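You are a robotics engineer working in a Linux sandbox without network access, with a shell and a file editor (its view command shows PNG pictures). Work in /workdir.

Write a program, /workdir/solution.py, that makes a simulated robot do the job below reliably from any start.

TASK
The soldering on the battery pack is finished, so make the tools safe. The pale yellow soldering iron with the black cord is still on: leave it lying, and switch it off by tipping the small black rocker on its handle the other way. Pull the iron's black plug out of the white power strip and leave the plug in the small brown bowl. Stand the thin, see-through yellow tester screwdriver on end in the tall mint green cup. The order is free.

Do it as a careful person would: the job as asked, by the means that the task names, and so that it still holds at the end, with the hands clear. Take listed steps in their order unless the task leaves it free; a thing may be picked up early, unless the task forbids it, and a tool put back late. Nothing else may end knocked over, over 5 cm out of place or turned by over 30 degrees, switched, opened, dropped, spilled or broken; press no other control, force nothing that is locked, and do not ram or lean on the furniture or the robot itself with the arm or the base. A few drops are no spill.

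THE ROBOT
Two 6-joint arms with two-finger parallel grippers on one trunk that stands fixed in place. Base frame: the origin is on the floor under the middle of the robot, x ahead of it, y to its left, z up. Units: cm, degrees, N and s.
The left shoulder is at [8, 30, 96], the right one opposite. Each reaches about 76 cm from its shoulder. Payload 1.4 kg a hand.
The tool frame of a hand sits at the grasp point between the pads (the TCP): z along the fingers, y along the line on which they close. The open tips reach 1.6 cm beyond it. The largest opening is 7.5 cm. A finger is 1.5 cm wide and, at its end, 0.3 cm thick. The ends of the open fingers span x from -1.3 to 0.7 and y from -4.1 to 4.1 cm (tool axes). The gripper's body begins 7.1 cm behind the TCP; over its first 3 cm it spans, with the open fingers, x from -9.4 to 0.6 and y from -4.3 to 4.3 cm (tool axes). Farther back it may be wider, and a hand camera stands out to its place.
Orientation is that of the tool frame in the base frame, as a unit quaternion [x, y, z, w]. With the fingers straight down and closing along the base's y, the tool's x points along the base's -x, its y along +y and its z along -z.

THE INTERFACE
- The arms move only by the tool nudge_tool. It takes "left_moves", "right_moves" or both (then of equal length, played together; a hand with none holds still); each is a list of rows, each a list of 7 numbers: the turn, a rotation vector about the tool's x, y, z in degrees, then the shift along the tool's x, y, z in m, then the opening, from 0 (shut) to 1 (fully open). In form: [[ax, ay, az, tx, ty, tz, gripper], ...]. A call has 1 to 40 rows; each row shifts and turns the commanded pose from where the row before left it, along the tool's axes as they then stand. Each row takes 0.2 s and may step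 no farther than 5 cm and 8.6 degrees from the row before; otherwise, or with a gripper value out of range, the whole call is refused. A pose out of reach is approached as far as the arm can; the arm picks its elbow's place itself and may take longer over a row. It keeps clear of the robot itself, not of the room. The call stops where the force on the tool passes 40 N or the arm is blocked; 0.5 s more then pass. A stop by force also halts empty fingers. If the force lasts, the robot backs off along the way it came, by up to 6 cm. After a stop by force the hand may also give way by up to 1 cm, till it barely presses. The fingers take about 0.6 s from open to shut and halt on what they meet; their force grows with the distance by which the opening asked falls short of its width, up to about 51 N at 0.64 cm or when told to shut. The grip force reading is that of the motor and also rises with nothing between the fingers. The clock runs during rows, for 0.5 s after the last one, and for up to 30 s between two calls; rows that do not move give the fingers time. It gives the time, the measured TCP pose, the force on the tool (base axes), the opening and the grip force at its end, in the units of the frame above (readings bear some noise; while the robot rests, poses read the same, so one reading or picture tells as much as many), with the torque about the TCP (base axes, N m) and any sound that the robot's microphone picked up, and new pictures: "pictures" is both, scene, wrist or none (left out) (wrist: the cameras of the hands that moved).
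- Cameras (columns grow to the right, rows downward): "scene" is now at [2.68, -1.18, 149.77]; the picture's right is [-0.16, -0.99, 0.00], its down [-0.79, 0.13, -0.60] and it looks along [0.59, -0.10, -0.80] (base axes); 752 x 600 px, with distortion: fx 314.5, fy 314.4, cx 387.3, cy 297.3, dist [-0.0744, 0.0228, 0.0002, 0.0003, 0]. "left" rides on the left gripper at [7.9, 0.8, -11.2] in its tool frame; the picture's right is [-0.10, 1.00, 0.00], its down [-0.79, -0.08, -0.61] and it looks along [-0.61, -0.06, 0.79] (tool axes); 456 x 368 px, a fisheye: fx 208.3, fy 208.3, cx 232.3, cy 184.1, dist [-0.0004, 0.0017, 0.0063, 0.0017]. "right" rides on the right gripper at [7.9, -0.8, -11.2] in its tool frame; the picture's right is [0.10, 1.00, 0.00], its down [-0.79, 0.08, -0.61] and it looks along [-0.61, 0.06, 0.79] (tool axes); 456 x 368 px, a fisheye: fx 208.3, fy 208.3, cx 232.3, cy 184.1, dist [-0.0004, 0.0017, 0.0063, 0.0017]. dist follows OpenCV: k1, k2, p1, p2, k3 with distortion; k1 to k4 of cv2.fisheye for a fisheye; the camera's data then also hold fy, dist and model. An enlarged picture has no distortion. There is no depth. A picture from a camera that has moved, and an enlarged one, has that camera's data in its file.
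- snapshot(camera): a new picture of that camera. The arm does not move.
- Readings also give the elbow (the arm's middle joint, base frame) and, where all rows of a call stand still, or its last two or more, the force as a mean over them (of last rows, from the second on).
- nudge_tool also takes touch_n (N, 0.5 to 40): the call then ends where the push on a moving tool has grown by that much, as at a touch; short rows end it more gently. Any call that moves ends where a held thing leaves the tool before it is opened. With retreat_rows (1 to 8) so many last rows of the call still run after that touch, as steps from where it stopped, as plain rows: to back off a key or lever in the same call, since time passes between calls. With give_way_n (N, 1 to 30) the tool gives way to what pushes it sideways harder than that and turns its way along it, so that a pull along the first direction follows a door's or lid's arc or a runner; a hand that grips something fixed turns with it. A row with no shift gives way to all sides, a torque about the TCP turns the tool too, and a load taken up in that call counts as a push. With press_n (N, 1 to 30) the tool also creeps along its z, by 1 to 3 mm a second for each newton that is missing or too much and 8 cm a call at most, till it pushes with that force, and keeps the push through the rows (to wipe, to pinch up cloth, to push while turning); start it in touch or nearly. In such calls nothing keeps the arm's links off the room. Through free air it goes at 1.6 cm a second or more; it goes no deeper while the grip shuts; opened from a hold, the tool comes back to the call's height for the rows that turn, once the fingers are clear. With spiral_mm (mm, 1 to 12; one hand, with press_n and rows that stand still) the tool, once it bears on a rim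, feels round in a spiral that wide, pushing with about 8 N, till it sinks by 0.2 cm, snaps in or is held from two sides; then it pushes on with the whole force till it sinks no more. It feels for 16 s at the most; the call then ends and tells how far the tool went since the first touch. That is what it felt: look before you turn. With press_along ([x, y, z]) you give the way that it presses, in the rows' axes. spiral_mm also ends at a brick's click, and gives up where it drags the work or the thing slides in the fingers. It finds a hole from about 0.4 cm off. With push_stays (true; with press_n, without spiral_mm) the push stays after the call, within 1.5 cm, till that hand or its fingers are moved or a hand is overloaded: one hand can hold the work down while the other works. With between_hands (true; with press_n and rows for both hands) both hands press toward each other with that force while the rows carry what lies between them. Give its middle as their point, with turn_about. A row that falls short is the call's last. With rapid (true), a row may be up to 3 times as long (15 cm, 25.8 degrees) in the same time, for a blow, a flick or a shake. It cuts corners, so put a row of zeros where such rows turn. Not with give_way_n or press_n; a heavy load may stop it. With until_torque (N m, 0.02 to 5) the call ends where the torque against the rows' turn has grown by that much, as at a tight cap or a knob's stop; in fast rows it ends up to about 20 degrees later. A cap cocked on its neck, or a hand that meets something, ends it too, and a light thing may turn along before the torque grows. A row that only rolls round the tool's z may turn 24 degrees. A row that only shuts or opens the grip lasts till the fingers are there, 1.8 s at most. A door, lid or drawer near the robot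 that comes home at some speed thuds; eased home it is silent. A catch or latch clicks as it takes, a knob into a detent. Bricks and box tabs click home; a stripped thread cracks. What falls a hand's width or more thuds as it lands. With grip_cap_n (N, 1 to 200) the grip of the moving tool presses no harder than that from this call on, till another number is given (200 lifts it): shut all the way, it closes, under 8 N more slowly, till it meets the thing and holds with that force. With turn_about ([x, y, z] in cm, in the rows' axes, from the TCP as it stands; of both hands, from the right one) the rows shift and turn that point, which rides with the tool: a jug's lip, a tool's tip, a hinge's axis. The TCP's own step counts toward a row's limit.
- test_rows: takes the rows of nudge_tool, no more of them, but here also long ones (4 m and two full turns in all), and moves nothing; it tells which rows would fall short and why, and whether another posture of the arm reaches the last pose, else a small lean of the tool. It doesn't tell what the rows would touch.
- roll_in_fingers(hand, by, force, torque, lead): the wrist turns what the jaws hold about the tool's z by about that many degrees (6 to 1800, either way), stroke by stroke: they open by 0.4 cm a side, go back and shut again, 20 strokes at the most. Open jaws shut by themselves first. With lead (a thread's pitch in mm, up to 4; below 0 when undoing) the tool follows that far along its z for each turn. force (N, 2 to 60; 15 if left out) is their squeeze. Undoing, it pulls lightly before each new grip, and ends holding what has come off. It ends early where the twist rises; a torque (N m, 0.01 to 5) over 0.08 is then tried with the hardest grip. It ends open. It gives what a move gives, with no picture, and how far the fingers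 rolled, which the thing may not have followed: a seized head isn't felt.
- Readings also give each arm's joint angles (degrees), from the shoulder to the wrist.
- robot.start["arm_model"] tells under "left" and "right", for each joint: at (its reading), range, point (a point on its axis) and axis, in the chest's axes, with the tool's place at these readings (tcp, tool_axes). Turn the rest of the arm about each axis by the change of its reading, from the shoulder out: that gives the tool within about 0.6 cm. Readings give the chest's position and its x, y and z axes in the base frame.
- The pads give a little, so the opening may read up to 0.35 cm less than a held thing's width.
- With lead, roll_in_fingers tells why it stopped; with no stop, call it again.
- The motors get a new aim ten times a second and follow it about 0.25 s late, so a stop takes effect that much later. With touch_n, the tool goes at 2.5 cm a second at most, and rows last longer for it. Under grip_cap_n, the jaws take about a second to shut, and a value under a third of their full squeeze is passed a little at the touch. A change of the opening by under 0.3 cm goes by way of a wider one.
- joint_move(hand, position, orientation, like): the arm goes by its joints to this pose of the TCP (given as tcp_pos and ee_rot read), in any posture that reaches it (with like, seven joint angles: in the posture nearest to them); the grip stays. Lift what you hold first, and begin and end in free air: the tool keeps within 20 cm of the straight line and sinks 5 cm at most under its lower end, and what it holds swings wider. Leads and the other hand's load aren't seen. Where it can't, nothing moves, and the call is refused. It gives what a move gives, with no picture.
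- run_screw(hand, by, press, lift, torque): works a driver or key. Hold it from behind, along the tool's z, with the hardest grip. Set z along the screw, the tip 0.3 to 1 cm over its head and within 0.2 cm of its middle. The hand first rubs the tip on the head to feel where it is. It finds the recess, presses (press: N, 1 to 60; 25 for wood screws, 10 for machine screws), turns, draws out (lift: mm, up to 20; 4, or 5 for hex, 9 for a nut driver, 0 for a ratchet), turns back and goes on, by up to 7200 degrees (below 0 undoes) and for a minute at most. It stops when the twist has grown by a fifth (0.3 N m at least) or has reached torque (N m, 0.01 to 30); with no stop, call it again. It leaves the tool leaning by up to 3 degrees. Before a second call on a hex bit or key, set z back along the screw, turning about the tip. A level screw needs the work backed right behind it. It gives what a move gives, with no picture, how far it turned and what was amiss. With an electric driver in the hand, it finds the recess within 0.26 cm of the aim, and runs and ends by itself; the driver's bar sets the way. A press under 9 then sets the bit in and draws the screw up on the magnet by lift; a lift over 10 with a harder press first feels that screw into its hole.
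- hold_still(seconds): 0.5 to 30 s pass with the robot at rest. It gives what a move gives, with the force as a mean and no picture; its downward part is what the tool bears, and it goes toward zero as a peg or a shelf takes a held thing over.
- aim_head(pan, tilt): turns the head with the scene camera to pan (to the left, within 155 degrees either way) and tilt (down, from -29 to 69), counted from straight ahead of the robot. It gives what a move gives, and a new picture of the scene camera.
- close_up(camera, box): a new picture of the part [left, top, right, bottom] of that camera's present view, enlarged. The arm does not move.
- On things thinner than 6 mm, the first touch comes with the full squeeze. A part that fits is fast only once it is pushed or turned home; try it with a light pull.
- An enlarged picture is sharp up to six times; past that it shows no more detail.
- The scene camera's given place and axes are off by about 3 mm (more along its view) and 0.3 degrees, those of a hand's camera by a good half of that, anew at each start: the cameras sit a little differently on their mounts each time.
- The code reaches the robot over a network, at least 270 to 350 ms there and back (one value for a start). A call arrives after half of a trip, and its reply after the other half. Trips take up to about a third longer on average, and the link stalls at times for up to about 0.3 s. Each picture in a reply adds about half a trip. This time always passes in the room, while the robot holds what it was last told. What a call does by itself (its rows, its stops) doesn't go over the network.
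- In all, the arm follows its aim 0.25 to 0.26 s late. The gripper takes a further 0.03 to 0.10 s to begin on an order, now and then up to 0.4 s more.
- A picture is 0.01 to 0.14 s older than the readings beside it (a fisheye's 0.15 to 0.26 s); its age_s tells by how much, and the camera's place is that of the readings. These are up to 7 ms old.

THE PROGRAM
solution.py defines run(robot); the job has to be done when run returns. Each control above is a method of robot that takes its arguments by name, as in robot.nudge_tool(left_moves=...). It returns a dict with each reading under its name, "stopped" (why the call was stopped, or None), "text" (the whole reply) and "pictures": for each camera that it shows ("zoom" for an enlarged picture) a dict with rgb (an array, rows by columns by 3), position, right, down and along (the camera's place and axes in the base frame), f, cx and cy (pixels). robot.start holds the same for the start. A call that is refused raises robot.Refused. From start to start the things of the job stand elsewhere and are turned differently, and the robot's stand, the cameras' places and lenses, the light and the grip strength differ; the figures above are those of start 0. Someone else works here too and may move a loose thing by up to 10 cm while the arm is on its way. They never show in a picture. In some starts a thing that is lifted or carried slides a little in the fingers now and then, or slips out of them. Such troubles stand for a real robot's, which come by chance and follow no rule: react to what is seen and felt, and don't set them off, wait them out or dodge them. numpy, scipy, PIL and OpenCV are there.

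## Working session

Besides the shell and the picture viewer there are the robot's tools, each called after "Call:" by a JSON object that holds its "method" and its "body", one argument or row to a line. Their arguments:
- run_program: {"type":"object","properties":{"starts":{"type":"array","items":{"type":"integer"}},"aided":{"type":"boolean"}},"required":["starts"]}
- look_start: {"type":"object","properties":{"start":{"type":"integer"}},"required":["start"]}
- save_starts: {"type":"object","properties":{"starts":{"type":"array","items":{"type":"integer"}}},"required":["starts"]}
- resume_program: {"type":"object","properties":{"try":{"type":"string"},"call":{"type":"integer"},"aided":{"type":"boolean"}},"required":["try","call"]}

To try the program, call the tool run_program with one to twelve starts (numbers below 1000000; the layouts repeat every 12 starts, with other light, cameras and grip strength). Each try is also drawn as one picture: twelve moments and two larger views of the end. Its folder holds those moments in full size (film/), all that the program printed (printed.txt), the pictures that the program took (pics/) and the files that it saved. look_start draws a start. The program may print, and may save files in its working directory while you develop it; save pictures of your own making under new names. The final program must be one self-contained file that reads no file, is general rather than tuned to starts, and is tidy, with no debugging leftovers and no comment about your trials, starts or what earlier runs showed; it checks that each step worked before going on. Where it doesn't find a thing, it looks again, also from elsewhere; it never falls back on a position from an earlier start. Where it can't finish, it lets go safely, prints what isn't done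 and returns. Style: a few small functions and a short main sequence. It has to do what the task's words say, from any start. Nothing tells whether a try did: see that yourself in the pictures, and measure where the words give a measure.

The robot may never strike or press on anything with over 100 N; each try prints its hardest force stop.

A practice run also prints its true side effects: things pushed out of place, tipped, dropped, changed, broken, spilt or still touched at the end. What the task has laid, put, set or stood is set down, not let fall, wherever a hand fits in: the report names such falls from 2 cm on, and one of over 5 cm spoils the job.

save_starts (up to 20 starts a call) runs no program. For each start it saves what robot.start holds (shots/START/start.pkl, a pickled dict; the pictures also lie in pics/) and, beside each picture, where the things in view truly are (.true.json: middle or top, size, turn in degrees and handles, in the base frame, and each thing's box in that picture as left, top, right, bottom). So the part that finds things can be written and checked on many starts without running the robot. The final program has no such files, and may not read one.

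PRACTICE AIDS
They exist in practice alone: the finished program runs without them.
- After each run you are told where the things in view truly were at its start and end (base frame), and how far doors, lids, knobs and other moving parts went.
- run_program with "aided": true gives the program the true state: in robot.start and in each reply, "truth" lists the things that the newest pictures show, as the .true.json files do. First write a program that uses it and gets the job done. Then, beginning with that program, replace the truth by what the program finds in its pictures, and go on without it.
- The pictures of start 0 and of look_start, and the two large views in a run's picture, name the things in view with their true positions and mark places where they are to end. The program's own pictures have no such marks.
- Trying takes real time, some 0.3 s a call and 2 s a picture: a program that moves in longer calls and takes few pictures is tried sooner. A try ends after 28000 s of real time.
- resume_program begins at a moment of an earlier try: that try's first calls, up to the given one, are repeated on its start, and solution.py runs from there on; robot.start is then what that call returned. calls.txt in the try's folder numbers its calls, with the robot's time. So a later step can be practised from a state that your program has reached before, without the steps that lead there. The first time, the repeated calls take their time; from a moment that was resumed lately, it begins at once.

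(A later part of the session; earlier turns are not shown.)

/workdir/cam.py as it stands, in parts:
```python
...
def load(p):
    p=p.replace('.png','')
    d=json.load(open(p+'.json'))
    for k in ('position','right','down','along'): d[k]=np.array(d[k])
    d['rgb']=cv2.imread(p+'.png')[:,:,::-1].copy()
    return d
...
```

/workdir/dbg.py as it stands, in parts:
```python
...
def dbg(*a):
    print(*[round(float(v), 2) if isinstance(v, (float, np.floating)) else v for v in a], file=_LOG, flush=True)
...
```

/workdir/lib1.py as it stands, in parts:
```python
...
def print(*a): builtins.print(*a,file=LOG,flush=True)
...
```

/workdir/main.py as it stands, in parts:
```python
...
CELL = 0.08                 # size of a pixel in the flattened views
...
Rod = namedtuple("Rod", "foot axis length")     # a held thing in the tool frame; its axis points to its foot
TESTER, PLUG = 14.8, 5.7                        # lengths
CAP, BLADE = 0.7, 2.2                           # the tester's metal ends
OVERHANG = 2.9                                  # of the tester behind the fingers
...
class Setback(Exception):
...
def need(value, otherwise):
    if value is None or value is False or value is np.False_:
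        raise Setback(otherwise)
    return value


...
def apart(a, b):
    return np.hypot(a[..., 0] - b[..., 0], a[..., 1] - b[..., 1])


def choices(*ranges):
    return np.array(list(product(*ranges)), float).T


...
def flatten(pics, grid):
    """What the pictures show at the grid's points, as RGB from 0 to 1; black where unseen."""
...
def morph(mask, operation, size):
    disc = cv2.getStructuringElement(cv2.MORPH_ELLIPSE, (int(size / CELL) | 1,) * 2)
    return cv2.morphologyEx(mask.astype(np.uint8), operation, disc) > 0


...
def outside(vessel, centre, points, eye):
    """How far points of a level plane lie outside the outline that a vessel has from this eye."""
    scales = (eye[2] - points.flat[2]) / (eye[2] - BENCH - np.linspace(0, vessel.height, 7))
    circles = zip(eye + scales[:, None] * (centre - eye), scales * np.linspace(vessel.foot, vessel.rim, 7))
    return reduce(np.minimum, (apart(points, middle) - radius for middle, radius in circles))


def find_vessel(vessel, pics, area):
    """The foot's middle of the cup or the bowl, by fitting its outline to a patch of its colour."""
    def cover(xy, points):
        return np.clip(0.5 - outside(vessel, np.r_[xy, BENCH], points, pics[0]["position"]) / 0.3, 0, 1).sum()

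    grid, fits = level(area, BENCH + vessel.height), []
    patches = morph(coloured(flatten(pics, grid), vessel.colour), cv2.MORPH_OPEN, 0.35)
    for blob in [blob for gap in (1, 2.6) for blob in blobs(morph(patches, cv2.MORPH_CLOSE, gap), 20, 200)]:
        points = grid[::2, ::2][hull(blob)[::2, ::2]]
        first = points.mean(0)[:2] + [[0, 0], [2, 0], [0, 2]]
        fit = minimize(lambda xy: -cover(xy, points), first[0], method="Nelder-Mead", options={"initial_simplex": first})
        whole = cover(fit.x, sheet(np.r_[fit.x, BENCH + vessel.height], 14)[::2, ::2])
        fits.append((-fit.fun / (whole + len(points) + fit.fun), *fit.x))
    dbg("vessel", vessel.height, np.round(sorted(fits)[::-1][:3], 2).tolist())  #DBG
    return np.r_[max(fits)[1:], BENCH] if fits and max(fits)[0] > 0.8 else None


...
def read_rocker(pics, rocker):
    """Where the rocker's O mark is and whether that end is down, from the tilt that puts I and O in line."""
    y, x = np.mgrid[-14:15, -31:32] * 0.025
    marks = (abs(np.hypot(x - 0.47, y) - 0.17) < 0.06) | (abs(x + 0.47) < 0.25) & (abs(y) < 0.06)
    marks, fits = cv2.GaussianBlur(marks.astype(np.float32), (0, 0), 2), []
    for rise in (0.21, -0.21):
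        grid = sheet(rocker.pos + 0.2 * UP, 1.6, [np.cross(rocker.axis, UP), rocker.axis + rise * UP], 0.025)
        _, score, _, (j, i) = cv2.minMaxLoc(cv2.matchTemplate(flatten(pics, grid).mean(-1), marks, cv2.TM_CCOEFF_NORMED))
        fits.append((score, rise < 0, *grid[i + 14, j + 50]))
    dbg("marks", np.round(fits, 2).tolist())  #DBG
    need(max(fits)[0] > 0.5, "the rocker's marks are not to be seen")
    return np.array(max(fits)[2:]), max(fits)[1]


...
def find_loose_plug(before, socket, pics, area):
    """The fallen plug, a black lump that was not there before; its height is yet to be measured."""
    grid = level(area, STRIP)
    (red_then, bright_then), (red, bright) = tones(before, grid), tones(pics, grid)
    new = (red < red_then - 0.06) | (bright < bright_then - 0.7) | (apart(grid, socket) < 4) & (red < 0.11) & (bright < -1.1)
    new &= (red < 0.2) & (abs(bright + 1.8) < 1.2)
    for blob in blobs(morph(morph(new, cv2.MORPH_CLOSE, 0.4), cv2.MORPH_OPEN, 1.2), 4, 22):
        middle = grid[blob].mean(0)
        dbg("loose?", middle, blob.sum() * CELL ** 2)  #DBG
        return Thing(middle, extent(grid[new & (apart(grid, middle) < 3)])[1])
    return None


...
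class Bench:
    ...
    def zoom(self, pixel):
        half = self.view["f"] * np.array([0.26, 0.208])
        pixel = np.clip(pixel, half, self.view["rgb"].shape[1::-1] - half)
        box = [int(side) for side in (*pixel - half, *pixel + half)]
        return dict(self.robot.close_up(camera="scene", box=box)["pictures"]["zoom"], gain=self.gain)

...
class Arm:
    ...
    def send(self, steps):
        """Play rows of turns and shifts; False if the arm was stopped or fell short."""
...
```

```bash
cd /workdir && sed -n 330,640p main.py
```

```text
        self.area = sheet(BENCH * UP, 1)
        self.room = np.zeros(self.area.shape[:2])

    def survey(self, pan):
        """Take close-ups of the bench, and map its cup, its bowl and the room between the other things."""
        self.pan, self.view = pan, self.robot.aim_head(pan=pan, tilt=52)["pictures"]["scene"]
        self.area = sheet(turn("z", pan).apply([58, 0, BENCH]), 50)
        self.gain = white_balance(self.view, self.area[::10, ::10].reshape(-1, 3))
        middle = project(self.view, self.area.mean((0, 1)))
        self.pics = [self.zoom(middle + self.view["f"] * np.array(offset)) for offset in product((-0.255, 0.255), (-0.14, 0.24))]
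        self.map()

    def map(self):
        tone = np.dstack(tones(self.pics, self.area))
        bare = (np.abs(tone - np.median(tone[tone[..., 1] > -4], 0)) < [0.13, 0.6]).all(-1)
        self.bare = bare = morph(morph(bare, cv2.MORPH_OPEN, 0.5), cv2.MORPH_CLOSE, 1.2)
        for vessel in (CUP, BOWL):
            centre = find_vessel(vessel, self.pics, self.area)
            if centre is not None:
                self.vessels[vessel] = centre
                bare = bare | (outside(vessel, centre, self.area, self.pics[0]["position"]) < 1.5)
        self.room = cv2.distanceTransform(bare.astype(np.uint8), cv2.DIST_L2, 5) * CELL
        image = flatten(self.pics, self.area[::2, ::2]); dbgimg("room", np.where(bare[::2, ::2, None], image * 2, image + [0.4, 0, 0])[::-1, ::-1])  #DBG

    def cells(self, points):
        return tuple(np.clip(((points - self.area[0, 0]) / CELL).astype(int), 0, len(self.area) - 1)[..., i] for i in (0, 1))

    def zoom(self, pixel):
        half = self.view["f"] * np.array([0.26, 0.208])
        pixel = np.clip(pixel, half, self.view["rgb"].shape[1::-1] - half)
        box = [int(side) for side in (*pixel - half, *pixel + half)]
        return dict(self.robot.close_up(camera="scene", box=box)["pictures"]["zoom"], gain=self.gain)

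    def look_at(self, point):
        return self.zoom(project(self.view, point))

    def locate(self, pic, tcp, error):
        """The error of a hand's readings at which its picture agrees with the bench's grain."""
        ahead = pic["along"] * (pic["position"][2] - BENCH) / max(-pic["along"][2], 0.8)
        grid = sheet(level(pic["position"] + ahead, BENCH), 22)
        reference, usable = flatten(self.pics, grid), morph(self.bare[self.cells(grid)], cv2.MORPH_ERODE, 2)
        for search in (40, 12, 5):
            guess = moved(pic, tcp, error)
            pairs = match_grain(flatten([guess], grid), reference, usable, search)
            if len(pairs) < 20:
                return None
            pixels, points = project(guess, grid[tuple(pairs[:, 0].T)]), grid[tuple(pairs[:, 1].T)]
            noise = pic["f"] * 0.0005 * np.sqrt(len(pairs))
            error = least_squares(lambda e: np.r_[(project(moved(pic, tcp, e), points) - pixels).ravel() / noise,
                                                  e / USUAL_ERROR], error).x
        return error if np.abs(error / USUAL_ERROR).max() < 4.5 else None

    def clearance(self, points, clutter):
        """Each point's gap to the bench, to the walls of the cup and the bowl, and to clutter of this height."""
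        height = points[..., 2] - BENCH
        gap = np.minimum(np.maximum(self.room[self.cells(points)], height - clutter), height + 1)
        for vessel, centre in self.vessels.items():
            wall = np.interp(height, [0, vessel.height], [vessel.foot, vessel.rim])
            gap = np.minimum(gap, np.hypot(apart(points, centre) - wall, np.maximum(height - vessel.height, 0)) - 0.3)
        return gap


# ---------------------------------------------------------------- the arms

class Arm:
    """One arm, moved by poses as they truly are: its readings plus their measured error."""

    def __init__(self, robot, side, bench):
        self.robot, self.side, self.bench, self.reply = robot, side, bench, robot.start
        self.base = np.array([6.0, 30.0 if side == "left" else -30.0, 96.0])
        self.error, self.opening, self.held, self.parked = np.zeros(6), 1.0, None, False
        self.aim = self.taken = self.pos, self.rot

    @property
    def shift_error(self):
        return self.error[:3]

    @property
    def turn_error(self):
        return Rotation.from_rotvec(self.error[3:], degrees=True)

    @property
    def pos(self):
        return self.reply[self.side + "_tcp_pos"] + self.shift_error

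    @property
    def rot(self):
        return self.turn_error * Rotation.from_quat(self.reply[self.side + "_ee_rot"])

    @property
    def width(self):
        return self.reply[self.side + "_gripper_width"]

    @property
    def angles(self):
        return self.joints(self.pos, self.rot)[0][0]

    def joints(self, pos, rot):
        """Joint angles for hand poses, and how many degrees each pose keeps from the arm's limits."""
        rot = self.turn_error.inv() * rot
        x, y, z = np.atleast_2d(pos - self.shift_error + rot.apply(WRIST) - self.base).T
        yaw = np.arctan2(y, x)
        pitch, swing, roll = (Rotation.from_euler("z", -yaw[:, None]) * rot).as_euler("YXZ").T
        out, z = np.hypot(x, y) - 2 - LINK * np.sin(pitch), z - LINK * np.cos(pitch)
        elbow = np.arccos(np.clip((out ** 2 + z ** 2 - UPPER ** 2 - FORE ** 2) / (2 * UPPER * FORE), -1, 0.985))
        shoulder = np.arctan2(out, z) - np.arctan2(FORE * np.sin(elbow), UPPER + FORE * np.cos(elbow))
        angles = np.degrees(np.c_[yaw, shoulder, elbow, pitch % (2 * np.pi) - shoulder - elbow, swing, roll])
        spare = np.minimum(angles - JOINT_LOW, JOINT_HIGH - angles).min(1)
        return angles, np.minimum(spare, 6 * (UPPER + FORE - np.hypot(out, z)))

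    def poses(self, angles):
        pitches, links = np.radians(np.cumsum(angles[:, 1:4], 1)), [UPPER, FORE, LINK]
        wrist = np.c_[2 + np.sin(pitches) @ links, np.zeros(len(angles)), np.cos(pitches) @ links]
        yaw = turn("z", angles[:, :1])
        rot = yaw * turn("YXZ", np.c_[angles[:, 1:4].sum(1), angles[:, 4:]])
        return self.base + yaw.apply(wrist) - rot.apply(WRIST) + self.shift_error, self.turn_error * rot

    def gap(self, points, pos, rot, clutter):
        """For each hand pose, the least clearance of these points of the tool frame."""
        return self.bench.clearance(np.einsum("nij,kj->nki", rot.as_matrix(), points) + pos[:, None], clutter).min(1)

    def rate(self, pos, rot, lift, opening):
        """How safe hand poses are, up to 2: in reach, also when lifted, and clear of everything."""
        spare = np.minimum(self.joints(pos, rot)[1], self.joints(pos + lift * UP, rot)[1]) / 4
        jaws = np.concatenate([fingers(opening * part) for part in (1, 0.6, 0.2)])
        return np.min([spare, self.gap(BODY, pos, rot, CLUTTER), 2 * self.gap(jaws, pos, rot, -9)], 0).clip(max=2)

    def send(self, steps):
        """Play rows of turns and shifts; False if the arm was stopped or fell short."""
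        rows = [[*map(float, step), self.opening] for step in steps]
        for first in range(0, len(rows), 40):
            self.reply = self.robot.nudge_tool(**{self.side + "_moves": rows[first:first + 40]})
            dbgmove(self, len(rows))  #DBG
            if self.reply["stopped"] or "out of reach" in self.reply["text"]:
                self.aim = self.pos - self.shift_error, self.turn_error.inv() * self.rot
                return False
        return True

    def follow(self, pos, rot, pace, keep):
        """Go along a dense path from the present pose, at up to `pace` cm a row, keeping within reach.

        The soft arm trails its aim; `keep` tells how much of the aim's lead is left at the end.
        """
        left = np.linspace(1, keep, len(pos))[:, None]
        pos = pos + left * np.clip(self.aim[0] + self.shift_error - pos[0], [-2, -2, -1.3], 2.5)
        rot = Rotation.from_rotvec(left * (self.turn_error * self.aim[1] * rot[0].inv()).as_rotvec()) * rot
        pos, rot = self.poses(np.clip(self.joints(pos, rot)[0], JOINT_LOW, JOINT_HIGH))
        pos, rot = pos - self.shift_error, self.turn_error.inv() * rot
        turns = np.degrees((rot[:-1].inv() * rot[1:]).magnitude())
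        way = np.r_[0, np.cumsum(np.maximum(np.linalg.norm(np.diff(pos, axis=0), axis=1), turns / 1.8))]
        ease = (1 - np.cos(np.linspace(0, np.pi, int(1.6 * way[-1] / pace) + 3))) / 2
        stops = np.minimum(np.searchsorted(way, ease * way[-1]), len(way) - 1)
        pos, rot = pos[stops], rot[stops]
        self.aim, self.parked = (pos[-1], rot[-1]), False
        free = self.send(np.c_[(rot[:-1].inv() * rot[1:]).as_rotvec(degrees=True), rot[:-1].inv().apply(np.diff(pos, axis=0)) / 100])
        if self.held and (self.width < 0.05 or "left the tool" in self.reply["text"]):
            self.held = None
            raise Setback("it slipped out of the fingers")
        return free

    def line(self, pos, rot=None, pace=1.5, keep=1):
        part = np.linspace(0, 1, 300)[:, None]
        change = np.zeros(3) if rot is None else (self.rot.inv() * rot).as_rotvec()
        return self.follow(self.pos + part * (pos - self.pos), self.rot * Rotation.from_rotvec(part * change), pace, keep)

    def descend(self, pos, rot, heights, within):
        """Come down on a pose by way of these heights, making up for the soft joints, till there or borne up."""
        for i, height in enumerate([*heights, *heights[-1:] * 4]):
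            goal = pos + min(height, max(self.pos[2] - pos[2], 0)) * UP
            if i >= len(heights) and np.linalg.norm(self.pos - goal) < within:
                return
            need(self.line(goal, rot), "the hand was stopped")
            if self.reply[self.side + "_force"][2] > 8:
                return

    def swing(self, goal):
        """Go to these joint angles, with the shoulder raised on the way as far as is needed to pass."""
        start, part, paths = self.angles, np.linspace(0, 1, 400), []
        held = [self.held.foot - self.held.axis * d for d in np.arange(0, self.held.length, 2)] if self.held else []
        for rise in (0, 4, 8, 12, 17, 23, 30):
            angles = start + (goal - start) * np.interp(part, [rise / 200, 1 - rise / 200], [0, 1])[:, None]
            angles[:, 1] -= np.interp(part, [0, 0.25, 0.75, 1], [0, rise, rise, 0])
            pos, rot = self.poses(angles)
            gap = self.gap(np.array([*fingers(self.width), *BODY, *held]), pos, rot, self.bench.tallest)
            wanted = np.minimum(np.minimum(gap[0] + apart(pos, pos[0]), gap[-1] + apart(pos, pos[-1])), 3.5)
            paths.append((min((gap - wanted).min(), -0.4) - rise / 1000, rise, pos, rot))
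        score, rise, pos, rot = max(paths, key=lambda path: path[0])
        dbg("swing", start, goal, rise, score)  #DBG
        need(self.follow(pos, rot, 2.6 if self.held else 3.8, keep=0), "the arm was stopped on its way")

    def travel(self, pos, rot):
        goal = self.joints(pos, rot)[0][0]
        if self.parked:
            self.swing(np.r_[goal[0], FOLDED, goal[5]])
        self.swing(goal)

    def park(self):
        """Rise, fold the arm and turn it out of the head camera's view."""
        if not self.parked:
            if self.pos[2] < BENCH + 12:
                self.line(self.pos + (BENCH + 13 - self.pos[2]) * UP, keep=0)
            if self.angles[1] > 15:
                self.swing(np.r_[self.angles[0], FOLDED, self.angles[5]])
            self.swing(np.r_[45 if self.side == "left" else -70, FOLDED, 0])
            self.parked = True

    def grip(self, width):
        self.held, self.opening = None, width / 7.5
        self.send(np.zeros((5, 6)))

    def take(self, rod, least, most):
        """Shut the fingers on a thing of about this width."""
        self.grip(0)
        dbgpic(self, [130, 70, 330, 230])  #DBG
        need(least < self.width < most, "the fingers missed it")
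        self.held, self.taken = rod, (self.pos, self.rot)

    def put_back(self):
        """Set what is held down where it was taken from."""
        pos, rot = self.taken
        self.travel(pos + 8 * UP, rot)
        self.descend(pos, rot, [3, 0.5], 0.5)
        self.grip(self.width + 1.5)

    def look(self):
        """A picture from the hand, with its true place; the readings' error is measured by it."""
        pic = self.robot.close_up(camera=self.side, box=[100, 0, 360, 208])["pictures"]["zoom"]
        tcp = self.pos - self.shift_error
        for guess in (self.error, *(np.r_[0, 0, 0, pitch * np.array(pic["right"])] for pitch in (0, 3, -3, 6, -6))):
            found = self.bench.locate(pic, tcp, guess)
            if found is not None:
                self.error = found
                break
        dbg("look", self.side, found is not None, self.error, "tcp", tcp)  #DBG
        pic = moved(pic, tcp, self.error)
        return dict(pic, gain=white_balance(pic, self.bench.area[::10, ::10][self.bench.bare[::10, ::10]]))

    def off_centre(self, pic):
        """How far the shut fingers are beside the place that the hand's picture gives them, by the slit between them."""
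        grid = sheet(self.pos + self.rot.apply([0.6, -0.05, -2.9]), 0.7, self.rot.apply([[0, 0, 1], [0, 1, 0]]), 0.02)
        slit = cv2.GaussianBlur(flatten([pic], grid), (0, 0), 6).mean((0, 2)).argmin()
        return grid[:, slit].mean(0) - grid.mean((0, 1))


def fingers(opening):
    return FINGERS + np.sign(FINGERS) * [0, opening / 2, 0]


class Workplace:
    def __init__(self, robot):
        self.bench, self.refusal = Bench(robot), robot.Refused
        self.plugged = None     # the pictures that last showed the plug in its socket, and its place
        self.arms = [Arm(robot, side, self.bench) for side in ("right", "left")]

    def views(self, arms):
        """Pictures of the bench: from the head, then with the head turned aside, then from these hands."""
        for pan in (-12, 15, -40, -12):
            if pan != self.bench.pan:
                self.bench.survey(pan)
            yield self.bench.pics
        for arm in arms:
            bearing = heading(self.bench.area.mean((0, 1)) - arm.base)
            arm.travel(arm.base + turn("z", bearing).apply([50, 0, 5]), pointing(bearing, 28)[0])
            pic = arm.look()
            arm.park()
            yield [pic]

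    def find(self, finder, name, by_hand=True):
        for pics in self.views([arm for arm in self.arms if by_hand and not arm.held]):
            found = finder(pics, self.bench.area)
            dbg("FOUND", name, found)  #DBG
            if found is not None:
                return found
        raise Setback(f"the {name} is not to be seen")

    def survey(self):
        for arm in self.arms * 2:
            self.attempt(arm.park)
        self.bench.survey(-12)

    def carrier(self):
        return next((arm for arm in self.arms if arm.held), None)

    def attempt(self, action, *arguments):
        """The action's result, or None after a setback; fingers that have lost their hold are opened."""
        try:
            return action(*arguments)
        except (Setback, self.refusal) as setback:
            print(f"{action.__name__}: {setback}")
            dbg("SETBACK", action.__name__, setback)  #DBG
            for arm in self.arms:
                if not (arm.held or arm.parked):
                    arm.grip(min(arm.width + 1.5, 7.5))
        return None


def best(arm, pos, rot, lift, opening, cost):
    """The safest of these hand poses, their cost counted in."""
    safety = arm.rate(pos, rot, lift, opening)
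    i = np.argmax(safety - cost - 5 * (safety < 0.3))
    dbg("best", arm.side, pos[i], heading(rot[i].apply(UP)), np.degrees(np.arccos(np.clip(-rot[i].apply(UP)[2], -1, 1))), arm.joints(pos[i], rot[i])[0][0], safety[i], cost[i])  #DBG
    need(safety[i] > 0, "there is no safe way for the hand")
    return pos[i], rot[i]


def pointing(headings, tilts):
    """Hand orientations: the fingers lean from straight down by the tilt, toward the heading."""
    return turn("ZY", np.c_[headings, 180 - tilts])


def recheck(arm, finder, near):
```

```bash
cd /workdir && sed -n 640,920p main.py; cat build.sh
```

```text
def recheck(arm, finder, near):
    """Look at a thing again from close by, as it may have been moved in the meantime."""
    area = sheet(near, 20)
    found = finder([arm.look()], area)
    found = finder([arm.bench.look_at(near)], area) if found is None else found
    dbg("RECHECK", found)  #DBG
    return need(found, "it is no longer where it was")


def standing(rod, centre, leans, room):
    """Hand poses that put a rod's foot on a vessel's floor, up to `room` off the middle if it leans."""
    spin, lean, toward = choices(range(0, 360, 10), leans, range(0, 360, 20))
    rot = turn("ZYZ", np.c_[toward, lean, spin - toward]) * Rotation.align_vectors([-UP], [rod.axis])[0]
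    foot = centre + 0.5 * UP - turn("z", toward[:, None]).apply([room, 0, 0]) * np.minimum(lean / 25, 1)[:, None]
    return foot - rot.apply(rod.foot), rot, lean


def put_in(arm, vessel, centre, options, observe):
    """Carry the held thing over a vessel, plan anew while either of them has shifted, and set it down."""
    for _ in range(5):
        pos, rot, cost = options(arm, arm.held, centre)
        pos, rot = best(arm, pos, rot, vessel.hover, arm.width + 1.1, cost + (arm.rot.inv() * rot).magnitude() / 10)
        over = level(centre - rot.apply(arm.held.foot), pos[2] + vessel.hover)
        arm.travel(over, rot)
        seen = recheck(arm, partial(find_vessel, vessel), centre)
        if apart(seen, centre) > 1:
            centre = arm.bench.vessels[vessel] = seen
        planned, arm.held = arm.held, observe(arm)
        dbg("held", planned, arm.held)  #DBG
        if apart(over + rot.apply(arm.held.foot), centre) < 1.2 and np.linalg.norm(arm.held.foot - planned.foot) < 1.5:
            pos = pos + rot.apply(planned.foot - arm.held.foot)
            arm.descend(over + rot.apply(planned.foot - arm.held.foot), rot, [0], 0.6)
            arm.descend(pos, rot, [3.5, 1.2, 0], 0.4)
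            dbgpic(arm, [130, 70, 330, 230])  #DBG
            return need(arm.pos[2] < pos[2] + 2.5, "it does not go in")
    raise Setback("it does not come to rest over its place")


# ---------------------------------------------------------------- the iron

def iron_is_off(place):
    return read_rocker(place.bench.pics, place.find(find_rocker, "iron"))[1]


def switch_off(place):
    arm, rocker = place.arms[0], place.find(find_rocker, "iron")
    side, twist, tilt = choices((-90, 90), range(-30, 31, 10), (0, 10, 20))
    rot = pointing(heading(rocker.axis) + side + twist, tilt)
    mark = read_rocker(place.bench.pics, rocker)[0]
    pos, rot = best(arm, mark - rot.apply(1.6 * UP), rot, 7, 0, abs(twist) / 40 + tilt / 20)
    arm.grip(0)
    arm.travel(pos + 7 * UP, rot)
    need(apart(recheck(arm, find_rocker, rocker.pos).pos, rocker.pos) < 2, "the iron was moved")
    arm.descend(pos, rot, [2.5], 0.5)
    pic = arm.look()
    rocker = need(find_rocker([pic], sheet(mark, 12)), "the rocker is hidden")
    pos = read_rocker([pic], rocker)[0] + 0.17 * rocker.axis - rot.apply(1.6 * UP) - arm.off_centre(pic)
    dbg("off centre", arm.off_centre(pic))  #DBG
    arm.descend(pos, rot, [1.2, 0.6], 0.12)
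    for _ in range(6):
        need(arm.line(level(pos, max(arm.pos[2] - 0.45, pos[2] - 0.8)), pace=0.4), "the hand was stopped")
        if "click" in arm.reply["text"]:
            break
    dbgpic(arm, [180, 110, 280, 190])  #DBG


# ---------------------------------------------------------------- the plug

def plug_is_in_bowl(place):
    return plug_in_bowl(place.bench.pics, place.find(partial(find_vessel, BOWL), "bowl"))


def pull_plug(place):
    arm, plug = place.arms[0], place.find(find_plug, "plug")
    place.plugged = place.bench.pics, plug.pos
    bearing, tilt = choices(range(-90, 91, 3), range(20, 66, 2))
    askew = abs((bearing - heading(plug.axis) + 45) % 90 - 45)

    def plan():
        rot = pointing(bearing, tilt)
        tips = plug.pos + turn("z", bearing[:, None]).apply([0.45, 0, 0.1])
        return best(arm, tips - rot.apply([0.55, 0, 1.6]), rot, 9, 5, askew / 20 + tilt / 200)

    arm.grip(5)
    pos, rot = plan()
    arm.travel(pos + 8 * UP, rot)
    arm.look()
    arm.descend(*plan(), [5], 0.6)
    arm.look()
    pos, rot = plan()
    arm.descend(pos, rot, [2.5, 1, 0], 0.3)
    arm.take(Rod(rot.inv().apply(plug.pos - 1.4 * UP - arm.pos), rot.inv().apply(-UP), PLUG), 1.2, 3)
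    arm.line(arm.pos + 9 * UP, pace=0.8, keep=0)
    need(arm.pos[2] > pos[2] + 3, "the plug did not come out")
    arm.held = feel_plug(arm)
    return arm


def pick_up_plug(place):
    """Take the fallen plug across its body, as squarely as the reach allows."""
    arm, plug = place.arms[0], place.find(partial(find_loose_plug, *place.plugged), "fallen plug", by_hand=False)
    bearing, tilt, roll = choices(range(-90, 91, 6), range(0, 66, 5), range(-60, 61, 10))
    rots = pointing(bearing, tilt) * turn("z", roll[:, None])
    closing, lowest = rots.apply([0, 1, 0]), (rots.as_matrix()[:, 2] @ fingers(4.2).T).min(1)

    def plan(middle):
        pos = middle - rots.apply([-0.3, 0, 0.7])
        pos[:, 2] = np.maximum(pos[:, 2] - 0.2, BENCH + 0.2 - lowest)
        return best(arm, pos, rots, 7, 4.2, 5 * (closing @ plug.axis) ** 2 + 8 * abs(closing[:, 2]))

    arm.grip(4.2)
    pos, rot = plan(plug.pos)
    arm.travel(pos + 7 * UP, rot)
    middle = range_plug(arm.look(), place.bench.view["position"], plug.pos)
    pos, rot = plan(middle)
    arm.descend(pos, rot, [7, 4], 0.5)
    arm.look()
    arm.descend(pos, rot, [2.5, 1.2, 0], 0.3)
    length = PLUG if middle[2] > STRIP + 1.6 else 4
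    arm.take(Rod(rot.inv().apply(middle - length / 2 * UP - arm.pos), rot.inv().apply(-UP), length), 0.1, 3.6)
    arm.line(arm.pos + 8 * UP, keep=0)
    return arm


def take_plug(place):
    seated = place.plugged and find_plug(place.bench.pics, place.bench.area)
    in_socket = not place.plugged or seated and apart(seated.pos, place.plugged[1]) < 0.6
    return pull_plug(place) if in_socket else pick_up_plug(place)


def feel_plug(arm):
    """The held plug; if the fingers have closed further, it has slid down and hangs by its cord."""
    return arm.held if arm.width > 1.2 else Rod(7 * arm.held.axis, arm.held.axis, 7)


def bowl_options(arm, rod, bowl):
    """A plug that is held upright and firmly is set down leaning, so that it lies down when let go."""
    pos, rot, lean = standing(rod, bowl, (0, 15, 22, 28, 35, 45), 2.2)
    lean_cost = np.interp(lean, [15, 28, 45], [2, 0, -0.3]) if rod.length == PLUG else abs(lean - 10) / 15
    return pos, rot, lean_cost + np.abs(rot.apply([0, 1, 0])[:, 2]) / 2


def unplug(place):
    bowl = place.find(partial(find_vessel, BOWL), "bowl")
    arm = place.carrier() or take_plug(place)
    dbgslip(place, arm, bowl, "plug")  #DBG
    put_in(arm, BOWL, bowl, bowl_options, feel_plug)
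    arm.grip(max(arm.width, 2.3) + 1.1)
    dbgpic(arm, [130, 70, 330, 230])  #DBG


# ---------------------------------------------------------------- the tester

def tester_is_in_cup(place):
    return tester_in_cup(place.bench.pics, place.find(partial(find_vessel, CUP), "cup"))


def cup_options(arm, rod, cup):
    """The tester goes in upright, with the hand beside the head camera's line of sight."""
    pos, rot, lean = standing(rod, cup, (0, 8, 16, 24), 1.6)
    aside = (pos + rot.apply(WRIST) - cup) @ turn("z", heading(cup)).apply([0, np.sign(arm.base[1]), 0])
    return pos, rot, lean / 30 + np.clip(9 - aside, 0, 9) / 4


def grasps(arm, tester, cup):
    """Ways to take the lying tester near one end, each rated by that grasp and by the way into the cup."""
    twist, bank = choices(range(-30, 31, 10), range(-18, 19, 6))
    for end, facing, tilt in product((1, -1), (0, 180), range(-10, 41, 5)):
        axis = end * tester.axis
        rot = turn("ZXY", np.c_[heading(axis) + twist, bank, np.full(len(bank), 180 - tilt)]) * turn("z", facing)
        depth = 1.6 + 0.55 * (abs(np.sin(np.radians(tilt))) - 1) / np.cos(np.radians(tilt))
        pos = tester.pos - (TESTER / 2 - OVERHANG) * axis - rot.apply(depth * UP)
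        score = arm.rate(pos, rot, 7, 3.2) - abs(twist) / 40 - abs(bank) / 30
        if score.max() > -0.5:
            way = turn("yz", [tilt - 180, facing]).apply([1, 0, 0])
            rod = Rod(depth * UP + (TESTER - OVERHANG) * way, way, TESTER)
            into, turned, cost = cup_options(arm, rod, cup)
            total = min(score.max(), np.max(arm.rate(into, turned, CUP.hover, 3.2) - cost))
            total -= 0.5 * (end < 0) + 0.3 * (facing != 0) + 0.3 * (arm.side == "left")
            yield total, arm, pos[score.argmax()], rot[score.argmax()], rod


def take_tester(place, cup):
    tester = place.find(find_tester, "tester")
    ways = [way for arm in place.arms for way in grasps(arm, tester, cup)]
    _, arm, pos, rot, rod = need(max(ways, key=lambda way: way[0], default=None), "there is no safe way to take the tester")
    dbg("grasp", _, arm.side, pos, rod)  #DBG
    arm.grip(3.2)
    arm.travel(pos + 7 * UP, rot)
    need(apart(recheck(arm, find_tester, tester.pos).pos, tester.pos) < 2, "the tester was moved")
    arm.descend(pos, rot, [3], 0.5)
    arm.look()
    arm.descend(pos, rot, [1.5, 0.6, 0], 0.2)
    arm.take(rod, 0.15, 1.9)
    arm.line(arm.pos + 7 * UP, keep=0)
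    return arm


def see_tester(arm):
    """The held tester as the head camera sees it: it may have turned or slid between the pads."""
    foot, axis = arm.pos + arm.rot.apply(arm.held.foot), arm.rot.apply(arm.held.axis)
    pivot = foot - (TESTER - OVERHANG) * axis
    grid = sheet(pivot + 10 * axis, 11, [axis, np.cross(axis, arm.rot.apply([0, 1, 0]))])
    image = flatten([arm.bench.look_at(foot)], grid)
    dbgimg("held", image)  #DBG
    for blob in blobs(morph(coloured(image, DULL_YELLOW), cv2.MORPH_CLOSE, 0.8), 3, 25):
        middle, along, length, width = extent(grid[blob])
        along = along * np.sign(along @ axis)
        dbg("held?", middle, along, length, width, np.linalg.norm(np.cross(middle - pivot, along)))  #DBG
        if length > 5 and width < 2.2 and np.linalg.norm(np.cross(middle - pivot, along)) < 2.5:
            above = (middle - pivot) @ along
            reach = np.clip(above + length / 2 + (BLADE if arm.width > 0.9 else CAP), TESTER - OVERHANG - 0.5, TESTER - 1)
            dbg("FOOT", middle + (reach - above) * along, above + length / 2 + BLADE)  #DBG
            return Rod(arm.rot.inv().apply(middle + (reach - above) * along - arm.pos), arm.rot.inv().apply(along), TESTER)
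    print("The arm hides the held tester; going by the grasp.")
    return arm.held


def stow_tester(place):
    cup = place.find(partial(find_vessel, CUP), "cup")
    arm = place.carrier() or take_tester(place, cup)
    dbgslip(place, arm, cup, "tester")  #DBG
    put_in(arm, CUP, cup, cup_options, see_tester)
    arm.grip(3.6)
    arm.line(arm.pos - arm.rot.apply(5 * UP) + 2 * UP)
    place.bench.tallest = TESTER


STEPS = [("switching the iron off", switch_off, iron_is_off),
         ("leaving its plug in the bowl", unplug, plug_is_in_bowl),
         ("standing the tester in the cup", stow_tester, tester_is_in_cup)]


def run(robot):
    robot = dbgwrap(robot)  #DBG
    place = Workplace(robot)
    place.survey()
    for _, step, is_done in STEPS:
        if step.__name__ in _SKIP: continue  #DBG
        for attempt in range(5):
            if attempt >= _MAXTRY: break  #DBG
            dbg("==== STEP", step.__name__, attempt)  #DBG
            place.attempt(step, place)
            place.survey()
            if not place.carrier() and place.attempt(is_done, place):
                break
        if place.carrier():
            place.attempt(place.carrier().put_back)
            place.survey()
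    for name, _, is_done in STEPS:
        print("Done:" if place.attempt(is_done, place) else "Not done:", name)
#!/bin/bash
# dev build: debug helpers appended; "final": debug lines stripped
cd /workdir
if [ "$1" = final ]; then grep -v '#DBG' main.py > solution.py; else (cat main.py dbg.py; echo "_SKIP='$SKIP'; _SLIP='$SLIP'.split(); _MAXTRY=${MAXTRY:-9}") > solution.py; fi
python3 -m py_compile solution.py
```

```bash
cd /workdir && ls runs | tail -30; ls runs/022*/ | head; ls runs | wc -l; cat dbg.py | head -80
```

```text
018_start172
018_start173
018_start174
018_start175
018_start176
018_start177
018_start178
018_start179
019_start180
019_start181
019_start182
019_start183
019_start184
019_start185
019_start186
019_start187
020_start184
021_start184
022_start192
022_start193
022_start194
022_start195
022_start196
022_start197
022_start198
022_start199
022_start200
022_start201
022_start202
022_start203
runs/022_start192/:
calls.txt
film
film.png
held_4.jpg
log.txt
pics
printed.txt
room_1.jpg
room_2.jpg
98
_LOG = open("log.txt", "w")
_N = [0]
np.set_printoptions(precision=2, suppress=True, linewidth=250, legacy="1.25")
def dbg(*a):
    print(*[round(float(v), 2) if isinstance(v, (float, np.floating)) else v for v in a], file=_LOG, flush=True)
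def dbgimg(name, im):
    _N[0] += 1
    cv2.imwrite(f"{name}_{_N[0]}.jpg", np.clip(im[..., ::-1] * 255, 0, 255).astype(np.uint8))
def dbgmove(arm, n):
    r = arm.reply
    extra = [l for l in r["text"].split("\n") if not l.startswith(("left_", "right_", "chest", "head", "clock", "right joints", "left joints"))]
    dbg("  mv", r["clock"], arm.side[0], n, arm.pos, "F", np.array(r[arm.side + "_force"]), "w", arm.width, r["stopped"] or "", *extra)
def dbgpic(arm, box):
    arm.robot.close_up(camera=arm.side, box=box)
def dbgscene(arm, p):
    arm.bench.look_at(p)
import warnings; warnings.filterwarnings("ignore", message="Gimbal")
class dbgwrap:
    NAMES = {"iron plug": "plug", "brown scrap bowl": "bowl", "neon mains tester": "tester", "mint pen cup": "cup", "soldering iron": "iron"}
    def __init__(s, robot):
        s.r, s.start, s.Refused, s.n, s.last = robot, robot.start, robot.Refused, 0, {}
        s.note(robot.start)
    def note(s, reply):
        for t in reply.get("truth") or []:
            if t["name"] in s.NAMES:
                v = (*t["centre"], t.get("yaw", 0), t.get("tilt", 0))
                o = s.last.get(t["name"])
                if o is None or np.abs((np.array(v) - o) / [1, 1, 1, 10, 10]).max() > 0.25:
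                    s.last[t["name"]] = v
                    dbg("    TRUE", s.NAMES[t["name"]], v, t.get("foot_top_z"))
    def __getattr__(s, name):
        def call(**k):
            s.n += 1
            reply = getattr(s.r, name)(**k)
            if name != "nudge_tool":
                s.note(reply)
            if name == "close_up" and k["camera"] != "scene":
                dbg("  pic call", s.n)
            return reply
        return call
def dbgslip(place, arm, goal, what):
    if what in _SLIP:
        _SLIP.remove(what)
        rng = np.random.default_rng(int(1000 * abs(sum(place.bench.robot.start["right_tcp_pos"]))))
        part = rng.uniform(0, 0.9)
        if what == "plug":
            way = (goal - arm.pos) / apart(goal, arm.pos)
            arm.line(level(arm.pos + max(0, part - 0.3) * 8 * way, arm.pos[2] - 4.5))
        else:
            pos, rot, cost = cup_options(arm, arm.held, goal)
            pos, rot = best(arm, pos, rot, 13, 3, cost)
            a = arm.joints(pos + 13 * UP, rot)[0][0]
            arm.swing(arm.angles + part * (a - arm.angles))
        arm.grip(4)
        arm.line(arm.pos - arm.rot.apply(1 * UP) + 3 * UP)
        raise Setback("test slip")
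```

```bash
cd /workdir && python3 - <<'E'
import json,glob
f=sorted(glob.glob('shots/0/pics/*scene.true.json'))[0]
d=json.load(open(f))
print(json.dumps(d)[:3500])
E
```

```text
{"time_s": 0.0, "things": [{"name": "iron switch", "centre": [35.5, -6.4, 77.3], "handles": [[35.5, -6.3, 77.6]], "moves": "turns", "axis": [-0.88, 0.47, 0.0], "pivot": [35.4, -6.4, 77.1], "now": 12.0, "shut_open": [-12.0, 12.0], "box": [383, 361, 392, 367]}, {"name": "iron plug", "centre": [69.5, -40.5, 79.6], "size": [2.3, 1.6, 5.7], "yaw": -90.0, "tilt": 0, "foot_top_z": [76.7, 82.4]}, {"name": "brown scrap bowl", "centre": [61.3, -20.1, 76.4], "size": [9.0, 9.0, 2.7], "yaw": 178.0, "tilt": 0, "foot_top_z": [75.0, 77.7], "box": [404, 267, 426, 292]}, {"name": "neon mains tester", "centre": [47.3, 8.1, 75.7], "size": [14.8, 1.5, 1.3], "yaw": -85.0, "tilt": 0, "foot_top_z": [75.0, 76.3], "box": [301, 327, 355, 341]}, {"name": "mint pen cup", "centre": [54.3, -7.7, 79.6], "size": [7.3, 7.3, 9.2], "yaw": 177.0, "tilt": 0, "foot_top_z": [75.0, 84.2], "box": [368, 277, 394, 317]}, {"name": "white balance wire", "centre": [32.2, 16.5, 79.7], "corners": [[34.8, 17.3, 79.5], [34.4, 17.4, 79.5], [30.4, 14.4, 79.8], [30.4, 14.4, 79.8]], "top_z": 79.8}, {"name": "grey power lead", "centre": [40.9, 24.1, 77.9], "corners": [[46.3, 27.2, 76.1], [46.3, 27.2, 76.1], [37.8, 21.4, 79.1], [39.0, 19.2, 79.2]], "top_z": 79.3, "box": [255, 346, 282, 369]}, {"name": "red power lead", "centre": [27.5, 16.2, 79.0], "corners": [[29.9, 15.7, 79.2], [24.4, 17.6, 78.4], [24.4, 17.6, 78.4], [29.5, 14.8, 79.4]], "top_z": 79.4, "box": [287, 395, 301, 422]}, {"name": "work lamp head", "centre": [56.2, 29.3, 91.9], "handles": [[56.1, 29.2, 91.7]], "moves": "turns", "axis": [-0.79, 0.61, 0.0], "pivot": [58.0, 31.6, 94.8], "now":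 -0.0, "shut_open": [-35.0, 35.0], "box": [213, 266, 243, 294]}, {"name": "tweezers leg", "centre": [33.7, 28.7, 75.4], "moves": "turns", "axis": [0.0, 0.0, -1.0], "pivot": [34.9, 26.1, 75.4], "now": -0.0, "shut_open": [0.0, 5.0], "box": [218, 383, 265, 410]}, {"name": "steel tweezers", "centre": [33.7, 30.1, 75.4], "size": [11.8, 0.5, 0.8], "yaw": -69.0, "tilt": 0, "foot_top_z": [75.0, 75.8], "box": [217, 382, 265, 406]}, {"name": "bare battery pack", "centre": [34.7, 17.4, 77.3], "size": [6.8, 9.6, 4.7], "yaw": -106.0, "tilt": 0, "foot_top_z": [75.0, 79.7], "box": [269, 358, 312, 405]}, {"name": "battery case lid", "centre": [45.2, 32.2, 76.5], "size": [7.7, 11.0, 3.0], "yaw": 88.0, "tilt": 180, "foot_top_z": [75.0, 78.0], "box": [216, 329, 253, 373]}, {"name": "glue gun cord", "centre": [44.8, 35.2, 75.1], "corners": [[70.1, 6.3, 76.3], [26.4, 52.2, 70.4], [26.0, 51.2, 69.5], [70.1, 6.3, 76.3]], "top_z": 78.4, "box": [151, 269, 331, 450]}, {"name": "soldering iron", "centre": [37.8, -1.7, 76.0], "size": [19.8, 2.4, 2.0], "yaw": -118.0, "tilt": 5, "foot_top_z": [74.9, 77.1], "box": [333, 349, 405, 374]}, {"name": "solder spool", "centre": [47.5, 24.0, 76.3], "size": [5.5, 5.5, 2.7], "yaw": -90.0, "tilt": 0, "foot_top_z": [75.0, 77.7], "box": [256, 329, 280, 352]}]}
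```

```bash
cd /workdir && cat runs/*/printed.txt | grep -v '^Done' | sed 's/[0-9.]\+/N/g' | sort | uniq -c | sort -rn | head -30; ls runs/022_start192/; cat runs/022_start192/printed.txt; tail -3 runs/022_start192/calls.txt
```

```text
     45 Not done: switching the iron off
     43 Not done: standing the tester in the cup
     35 unplug: test slip
     28 stow_tester: it is no longer where it was
     25 Not done: leaving its plug in the bowl
     22 stow_tester: the tester is not to be seen
     15 unplug: the hand was stopped
     12 unplug: the fingers missed it
      9 unplug: the plug is not to be seen
      8 stow_tester: test slip
      8 Not done: stow_tester
      7 unplug: the bowl is not to be seen
      7 stow_tester: the tester hangs askew
      7 stow_tester: the held tester is not to be seen
      6 [N, -N, N] [-N, N, -N] N N False [([N, -N, N], N)]
      5 unplug: it slipped out of the fingers
      5 right_tcp_pos: [N, -N, N]
      5 right_gripper_width: N
      5 right_gripper_force: N
      5 right_elbow: [N, -N, N]
      5 plug_is_in_bowl: the bowl is not to be seen
      5 left_tcp_pos: [N, N, N]
      5 left_gripper_width: N
      5 left_gripper_force: N
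      5 left_elbow: [N, N, N]
      5 left_ee_rot: [N, N, -N, N]
      5 head pan, tilt: [-N, N]
      5 clock: N
      5 chest position: [N, -N, N]
      4 unplug: the fingers missed the plug
calls.txt
film
film.png
held_4.jpg
log.txt
pics
printed.txt
room_1.jpg
room_2.jpg
room_3.jpg
room_5.jpg
solution.py
Done: switching the iron off
Done: leaving its plug in the bowl
Done: standing the tester in the cup
90 216.2 s close_up
91 216.8 s close_up
92 217.4 s close_up
```

```bash
cd /workdir && cat w2.py; cat endpic.py; cat lg.sh
```

```text
# hand close-ups taken right after shutting on the plug
import sys,glob,re,json,mont,data
out=[]
for D in sys.argv[1:]:
    H=[(n,p) for n,p in data.hands(D)]; f0=H[0][1]['f']
    out+=[D+'/pics/%03d_zoom.png'%n for n,p in H if 1.1<p['f']/f0<2 and p["position"][1]<-40.5 and p['position'][2]>80][:2]
mont.mont(out,'pics/a.png',4,600)
# crops of the last survey about the bowl and cup
import sys,re,numpy as np,cv2,data,mont,main as m
m.dbg=lambda *a:None
ims=[]
for D in sys.argv[1:]:
    L=open(D+'/log.txt').read(); n,pics=data.surveys(D)[-1]
    for name,h,half in (('bowl',77,7),('cup',83,9)):
        c=np.array(re.findall(r'FOUND %s \[(.*?)\]'%name,L)[-1].split(),float); c[2]=h
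        a=(np.clip(m.flatten(pics,m.sheet(c,half,cell=half/190))[::-1,::-1,::-1]*1.3,0,1)*255).astype(np.uint8).copy()
        cv2.putText(a,D[5:],(2,14),0,0.5,(0,255,255)); ims.append(a)
mont.mont(ims,'pics/a.png',min(len(ims),6),380)
#!/bin/bash
# lg.sh dir from to
awk "/==== STEP $2/{p=1} /==== STEP ${3:-zzz}/{p=0} p" $1/log.txt | grep -v '^vessel\|strip?\|tester?\|^swing\|iron?\|grain\|pic call' | sed 's/  */ /g; s/\[ /[/g; s/Thing(pos=array//; s/, axis=array//' | cut -c1-140
```

```bash
cd /workdir && grep -l "no longer" runs/*/printed.txt | tr '\n' ' '; echo; grep -c . runs/*/log.txt | wc -l; python3 - <<'E'
import glob,re,numpy as np
# compare first and last found positions of cup and bowl in every dev log
for f in sorted(glob.glob('runs/*/log.txt')):
    L=open(f).read()
    for name in ('bowl','cup'):
        c=[np.array(s.split(),float) for s in re.findall(r'FOUND %s \[(.*?)\]'%name,L)]
        if len(c)>1:
            d=max(np.linalg.norm(x-c[0]) for x in c)
            if d>1.2: print(f,name,round(d,1))
E
```

```text
runs/009_start0/printed.txt runs/011_start120/printed.txt runs/011_start122/printed.txt runs/011_start124/printed.txt runs/011_start128/printed.txt runs/011_start130/printed.txt runs/019_start181/printed.txt 
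92
runs/011_start130/log.txt bowl 2.0
runs/017_start157/log.txt bowl 3.1
runs/017_start158/log.txt bowl 2.5
runs/017_start159/log.txt bowl 1.9
runs/017_start162/log.txt bowl 5.8
runs/017_start166/log.txt bowl 1.2
runs/018_start168/log.txt bowl 1.4
runs/018_start173/log.txt bowl 1.3
runs/018_start179/log.txt bowl 1.4
```

```bash
cd /workdir && cp main.py main_v5.py && grep -v '#DBG' main.py | awk 'length>120{print NR": "length}' | tr '\n' ' '; echo; grep -v '#DBG' main.py | wc -l; python3 - <<'E'
import glob,re,numpy as np
out={'tester':[], 'iron':[]}
for f in sorted(glob.glob('runs/01[4-9]*/log.txt')+glob.glob('runs/02*/log.txt')):
    last=None
    for l in open(f):
        m=re.match(r'FOUND (tester|iron) Thing\(pos=array\(\[(.*?)\]',l)
        if m: last=(m[1],np.array(m[2].split(','),float))
        m=re.match(r'RECHECK Thing\(pos=array\(\[(.*?)\]',l)
        if m and last:
            out[last[0]].append((round(float(np.linalg.norm((np.array(m[1].split(','),float)-last[1])[:2])),2),f[5:17]))
for k,v in out.items(): print(k,len(v),sorted(v)[::-1][:8], np.median([x[0] for x in v]))
E
```

```text
174: 121 218: 121 252: 125 329: 129 344: 125 472: 133 481: 122 553: 121 800: 124 823: 122 824: 123 
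856
tester 38 [(0.37, '019_start186'), (0.36, '019_start187'), (0.36, '019_start180'), (0.35, '022_start194'), (0.32, '019_start182'), (0.32, '015_start146'), (0.31, '015_start144'), (0.29, '019_start185')] 0.22499999999999998
iron 26 [(0.32, '022_start193'), (0.32, '015_start152'), (0.31, '015_start147'), (0.31, '015_start146'), (0.3, '022_start202'), (0.3, '022_start195'), (0.29, '015_start155'), (0.29, '015_start144')] 0.265
```

```bash
cd /workdir && python3 - <<'E'
s=open('main.py').read()
def rep(a,b,n=1):
    global s
    assert s.count(a)==n,(a,s.count(a))
    s=s.replace(a,b)

rep("apply([0.45, 0, 0.1])","apply([0.45, 0, 0.3])")
rep('''        fit = minimize(lambda xy: -cover(xy, points), first[0], method="Nelder-Mead", options={"initial_simplex": first})
''','''        fit = minimize(lambda xy: -cover(xy, points), first[0],
                       method="Nelder-Mead", options={"initial_simplex": first})
''')
rep('''        _, score, _, (j, i) = cv2.minMaxLoc(cv2.matchTemplate(flatten(pics, grid).mean(-1), marks, cv2.TM_CCOEFF_NORMED))
''','''        scores = cv2.matchTemplate(flatten(pics, grid).mean(-1), marks, cv2.TM_CCOEFF_NORMED)
        _, score, _, (j, i) = cv2.minMaxLoc(scores)
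''')
rep('''    new = (red < red_then - 0.06) | (bright < bright_then - 0.7) | (apart(grid, socket) < 4) & (red < 0.11) & (bright < -1.1)
''','''    new = (red < red_then - 0.06) | (bright < bright_then - 0.7)
    new |= (apart(grid, socket) < 4) & (red < 0.11) & (bright < -1.1)
''')
rep('''        self.pics = [self.zoom(middle + self.view["f"] * np.array(offset)) for offset in product((-0.255, 0.255), (-0.14, 0.24))]
''','''        offsets = self.view["f"] * choices((-0.255, 0.255), (-0.14, 0.24)).T
        self.pics = [self.zoom(middle + offset) for offset in offsets]
''')
rep('''        self.bare = bare = morph(morph(bare, cv2.MORPH_OPEN, 0.5), cv2.MORPH_CLOSE, 1.2)
''','''        self.bare = free = morph(morph(bare, cv2.MORPH_OPEN, 0.5), cv2.MORPH_CLOSE, 1.2)
''')
rep('''                bare = bare | (outside(vessel, centre, self.area, self.pics[0]["position"]) < 1.5)
        self.room = cv2.distanceTransform(bare.astype(np.uint8), cv2.DIST_L2, 5) * CELL
''','''                free = free | (outside(vessel, centre, self.area, self.pics[0]["position"]) < 1.5)
        self.room = cv2.distanceTransform(free.astype(np.uint8), cv2.DIST_L2, 5) * CELL
''')
rep("np.where(bare[::2, ::2, None]","np.where(free[::2, ::2, None]")
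rep('''        return tuple(np.clip(((points - self.area[0, 0]) / CELL).astype(int), 0, len(self.area) - 1)[..., i] for i in (0, 1))
''','''        index = np.clip(((points - self.area[0, 0]) / CELL).astype(int), 0, len(self.area) - 1)
        return index[..., 0], index[..., 1]
''')
rep('''        free = self.send(np.c_[(rot[:-1].inv() * rot[1:]).as_rotvec(degrees=True), rot[:-1].inv().apply(np.diff(pos, axis=0)) / 100])
''','''        back = rot[:-1].inv()
        free = self.send(np.c_[(back * rot[1:]).as_rotvec(degrees=True), back.apply(np.diff(pos, axis=0)) / 100])
''')
rep('''        turns = np.degrees((rot[:-1].inv() * rot[1:]).magnitude())''','''        turns = np.degrees((rot[:-1].inv() * rot[1:]).magnitude())''')
rep('''        """Come down on a pose by way of these heights, making up for the soft joints, till there or borne up."""''','''        """Come down on a pose by way of these heights, making up for the soft joints, till there or borne up."""''')
rep('''        """How far the shut fingers are beside the place that the hand's picture gives them, by the slit between them."""''',
    '''        """How far the slit between the shut fingers lies beside its place in the hand's picture."""''')
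rep('''    _, arm, pos, rot, rod = need(max(ways, key=lambda way: way[0], default=None), "there is no safe way to take the tester")
    dbg("grasp", _, arm.side, pos, rod)  #DBG
''','''    need(len(ways) > 0, "there is no safe way to take the tester")
    arm, pos, rot, rod = max(ways, key=lambda way: way[0])[1:]
    dbg("grasp", max(way[0] for way in ways), arm.side, pos, rod)  #DBG
''')
rep('''tester.pos).pos, tester.pos) < 2, "the tester was moved")''','''tester.pos).pos, tester.pos) < 1, "the tester was moved")''')
rep('''            reach = np.clip(above + length / 2 + (BLADE if arm.width > 0.9 else CAP), TESTER - OVERHANG - 0.5, TESTER - 1)
            dbg("FOOT", middle + (reach - above) * along, above + length / 2 + BLADE)  #DBG
            return Rod(arm.rot.inv().apply(middle + (reach - above) * along - arm.pos), arm.rot.inv().apply(along), TESTER)
''','''            reach = above + length / 2 + (BLADE if arm.width > 0.9 else CAP)
            foot = middle + (np.clip(reach, TESTER - OVERHANG - 0.5, TESTER - 1) - above) * along
            dbg("FOOT", foot, reach)  #DBG
            return Rod(*arm.rot.inv().apply([foot - arm.pos, along]), TESTER)
''')
open('main.py','w').write(s)
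E
grep -v '#DBG' main.py | awk 'length>120{print NR": "$0}'; python3 -m pyflakes --version 2>/dev/null; ./build.sh && echo ok
```

```text
487:         return self.follow(self.pos + part * (pos - self.pos), self.rot * Rotation.from_rotvec(part * change), pace, keep)
ok
```

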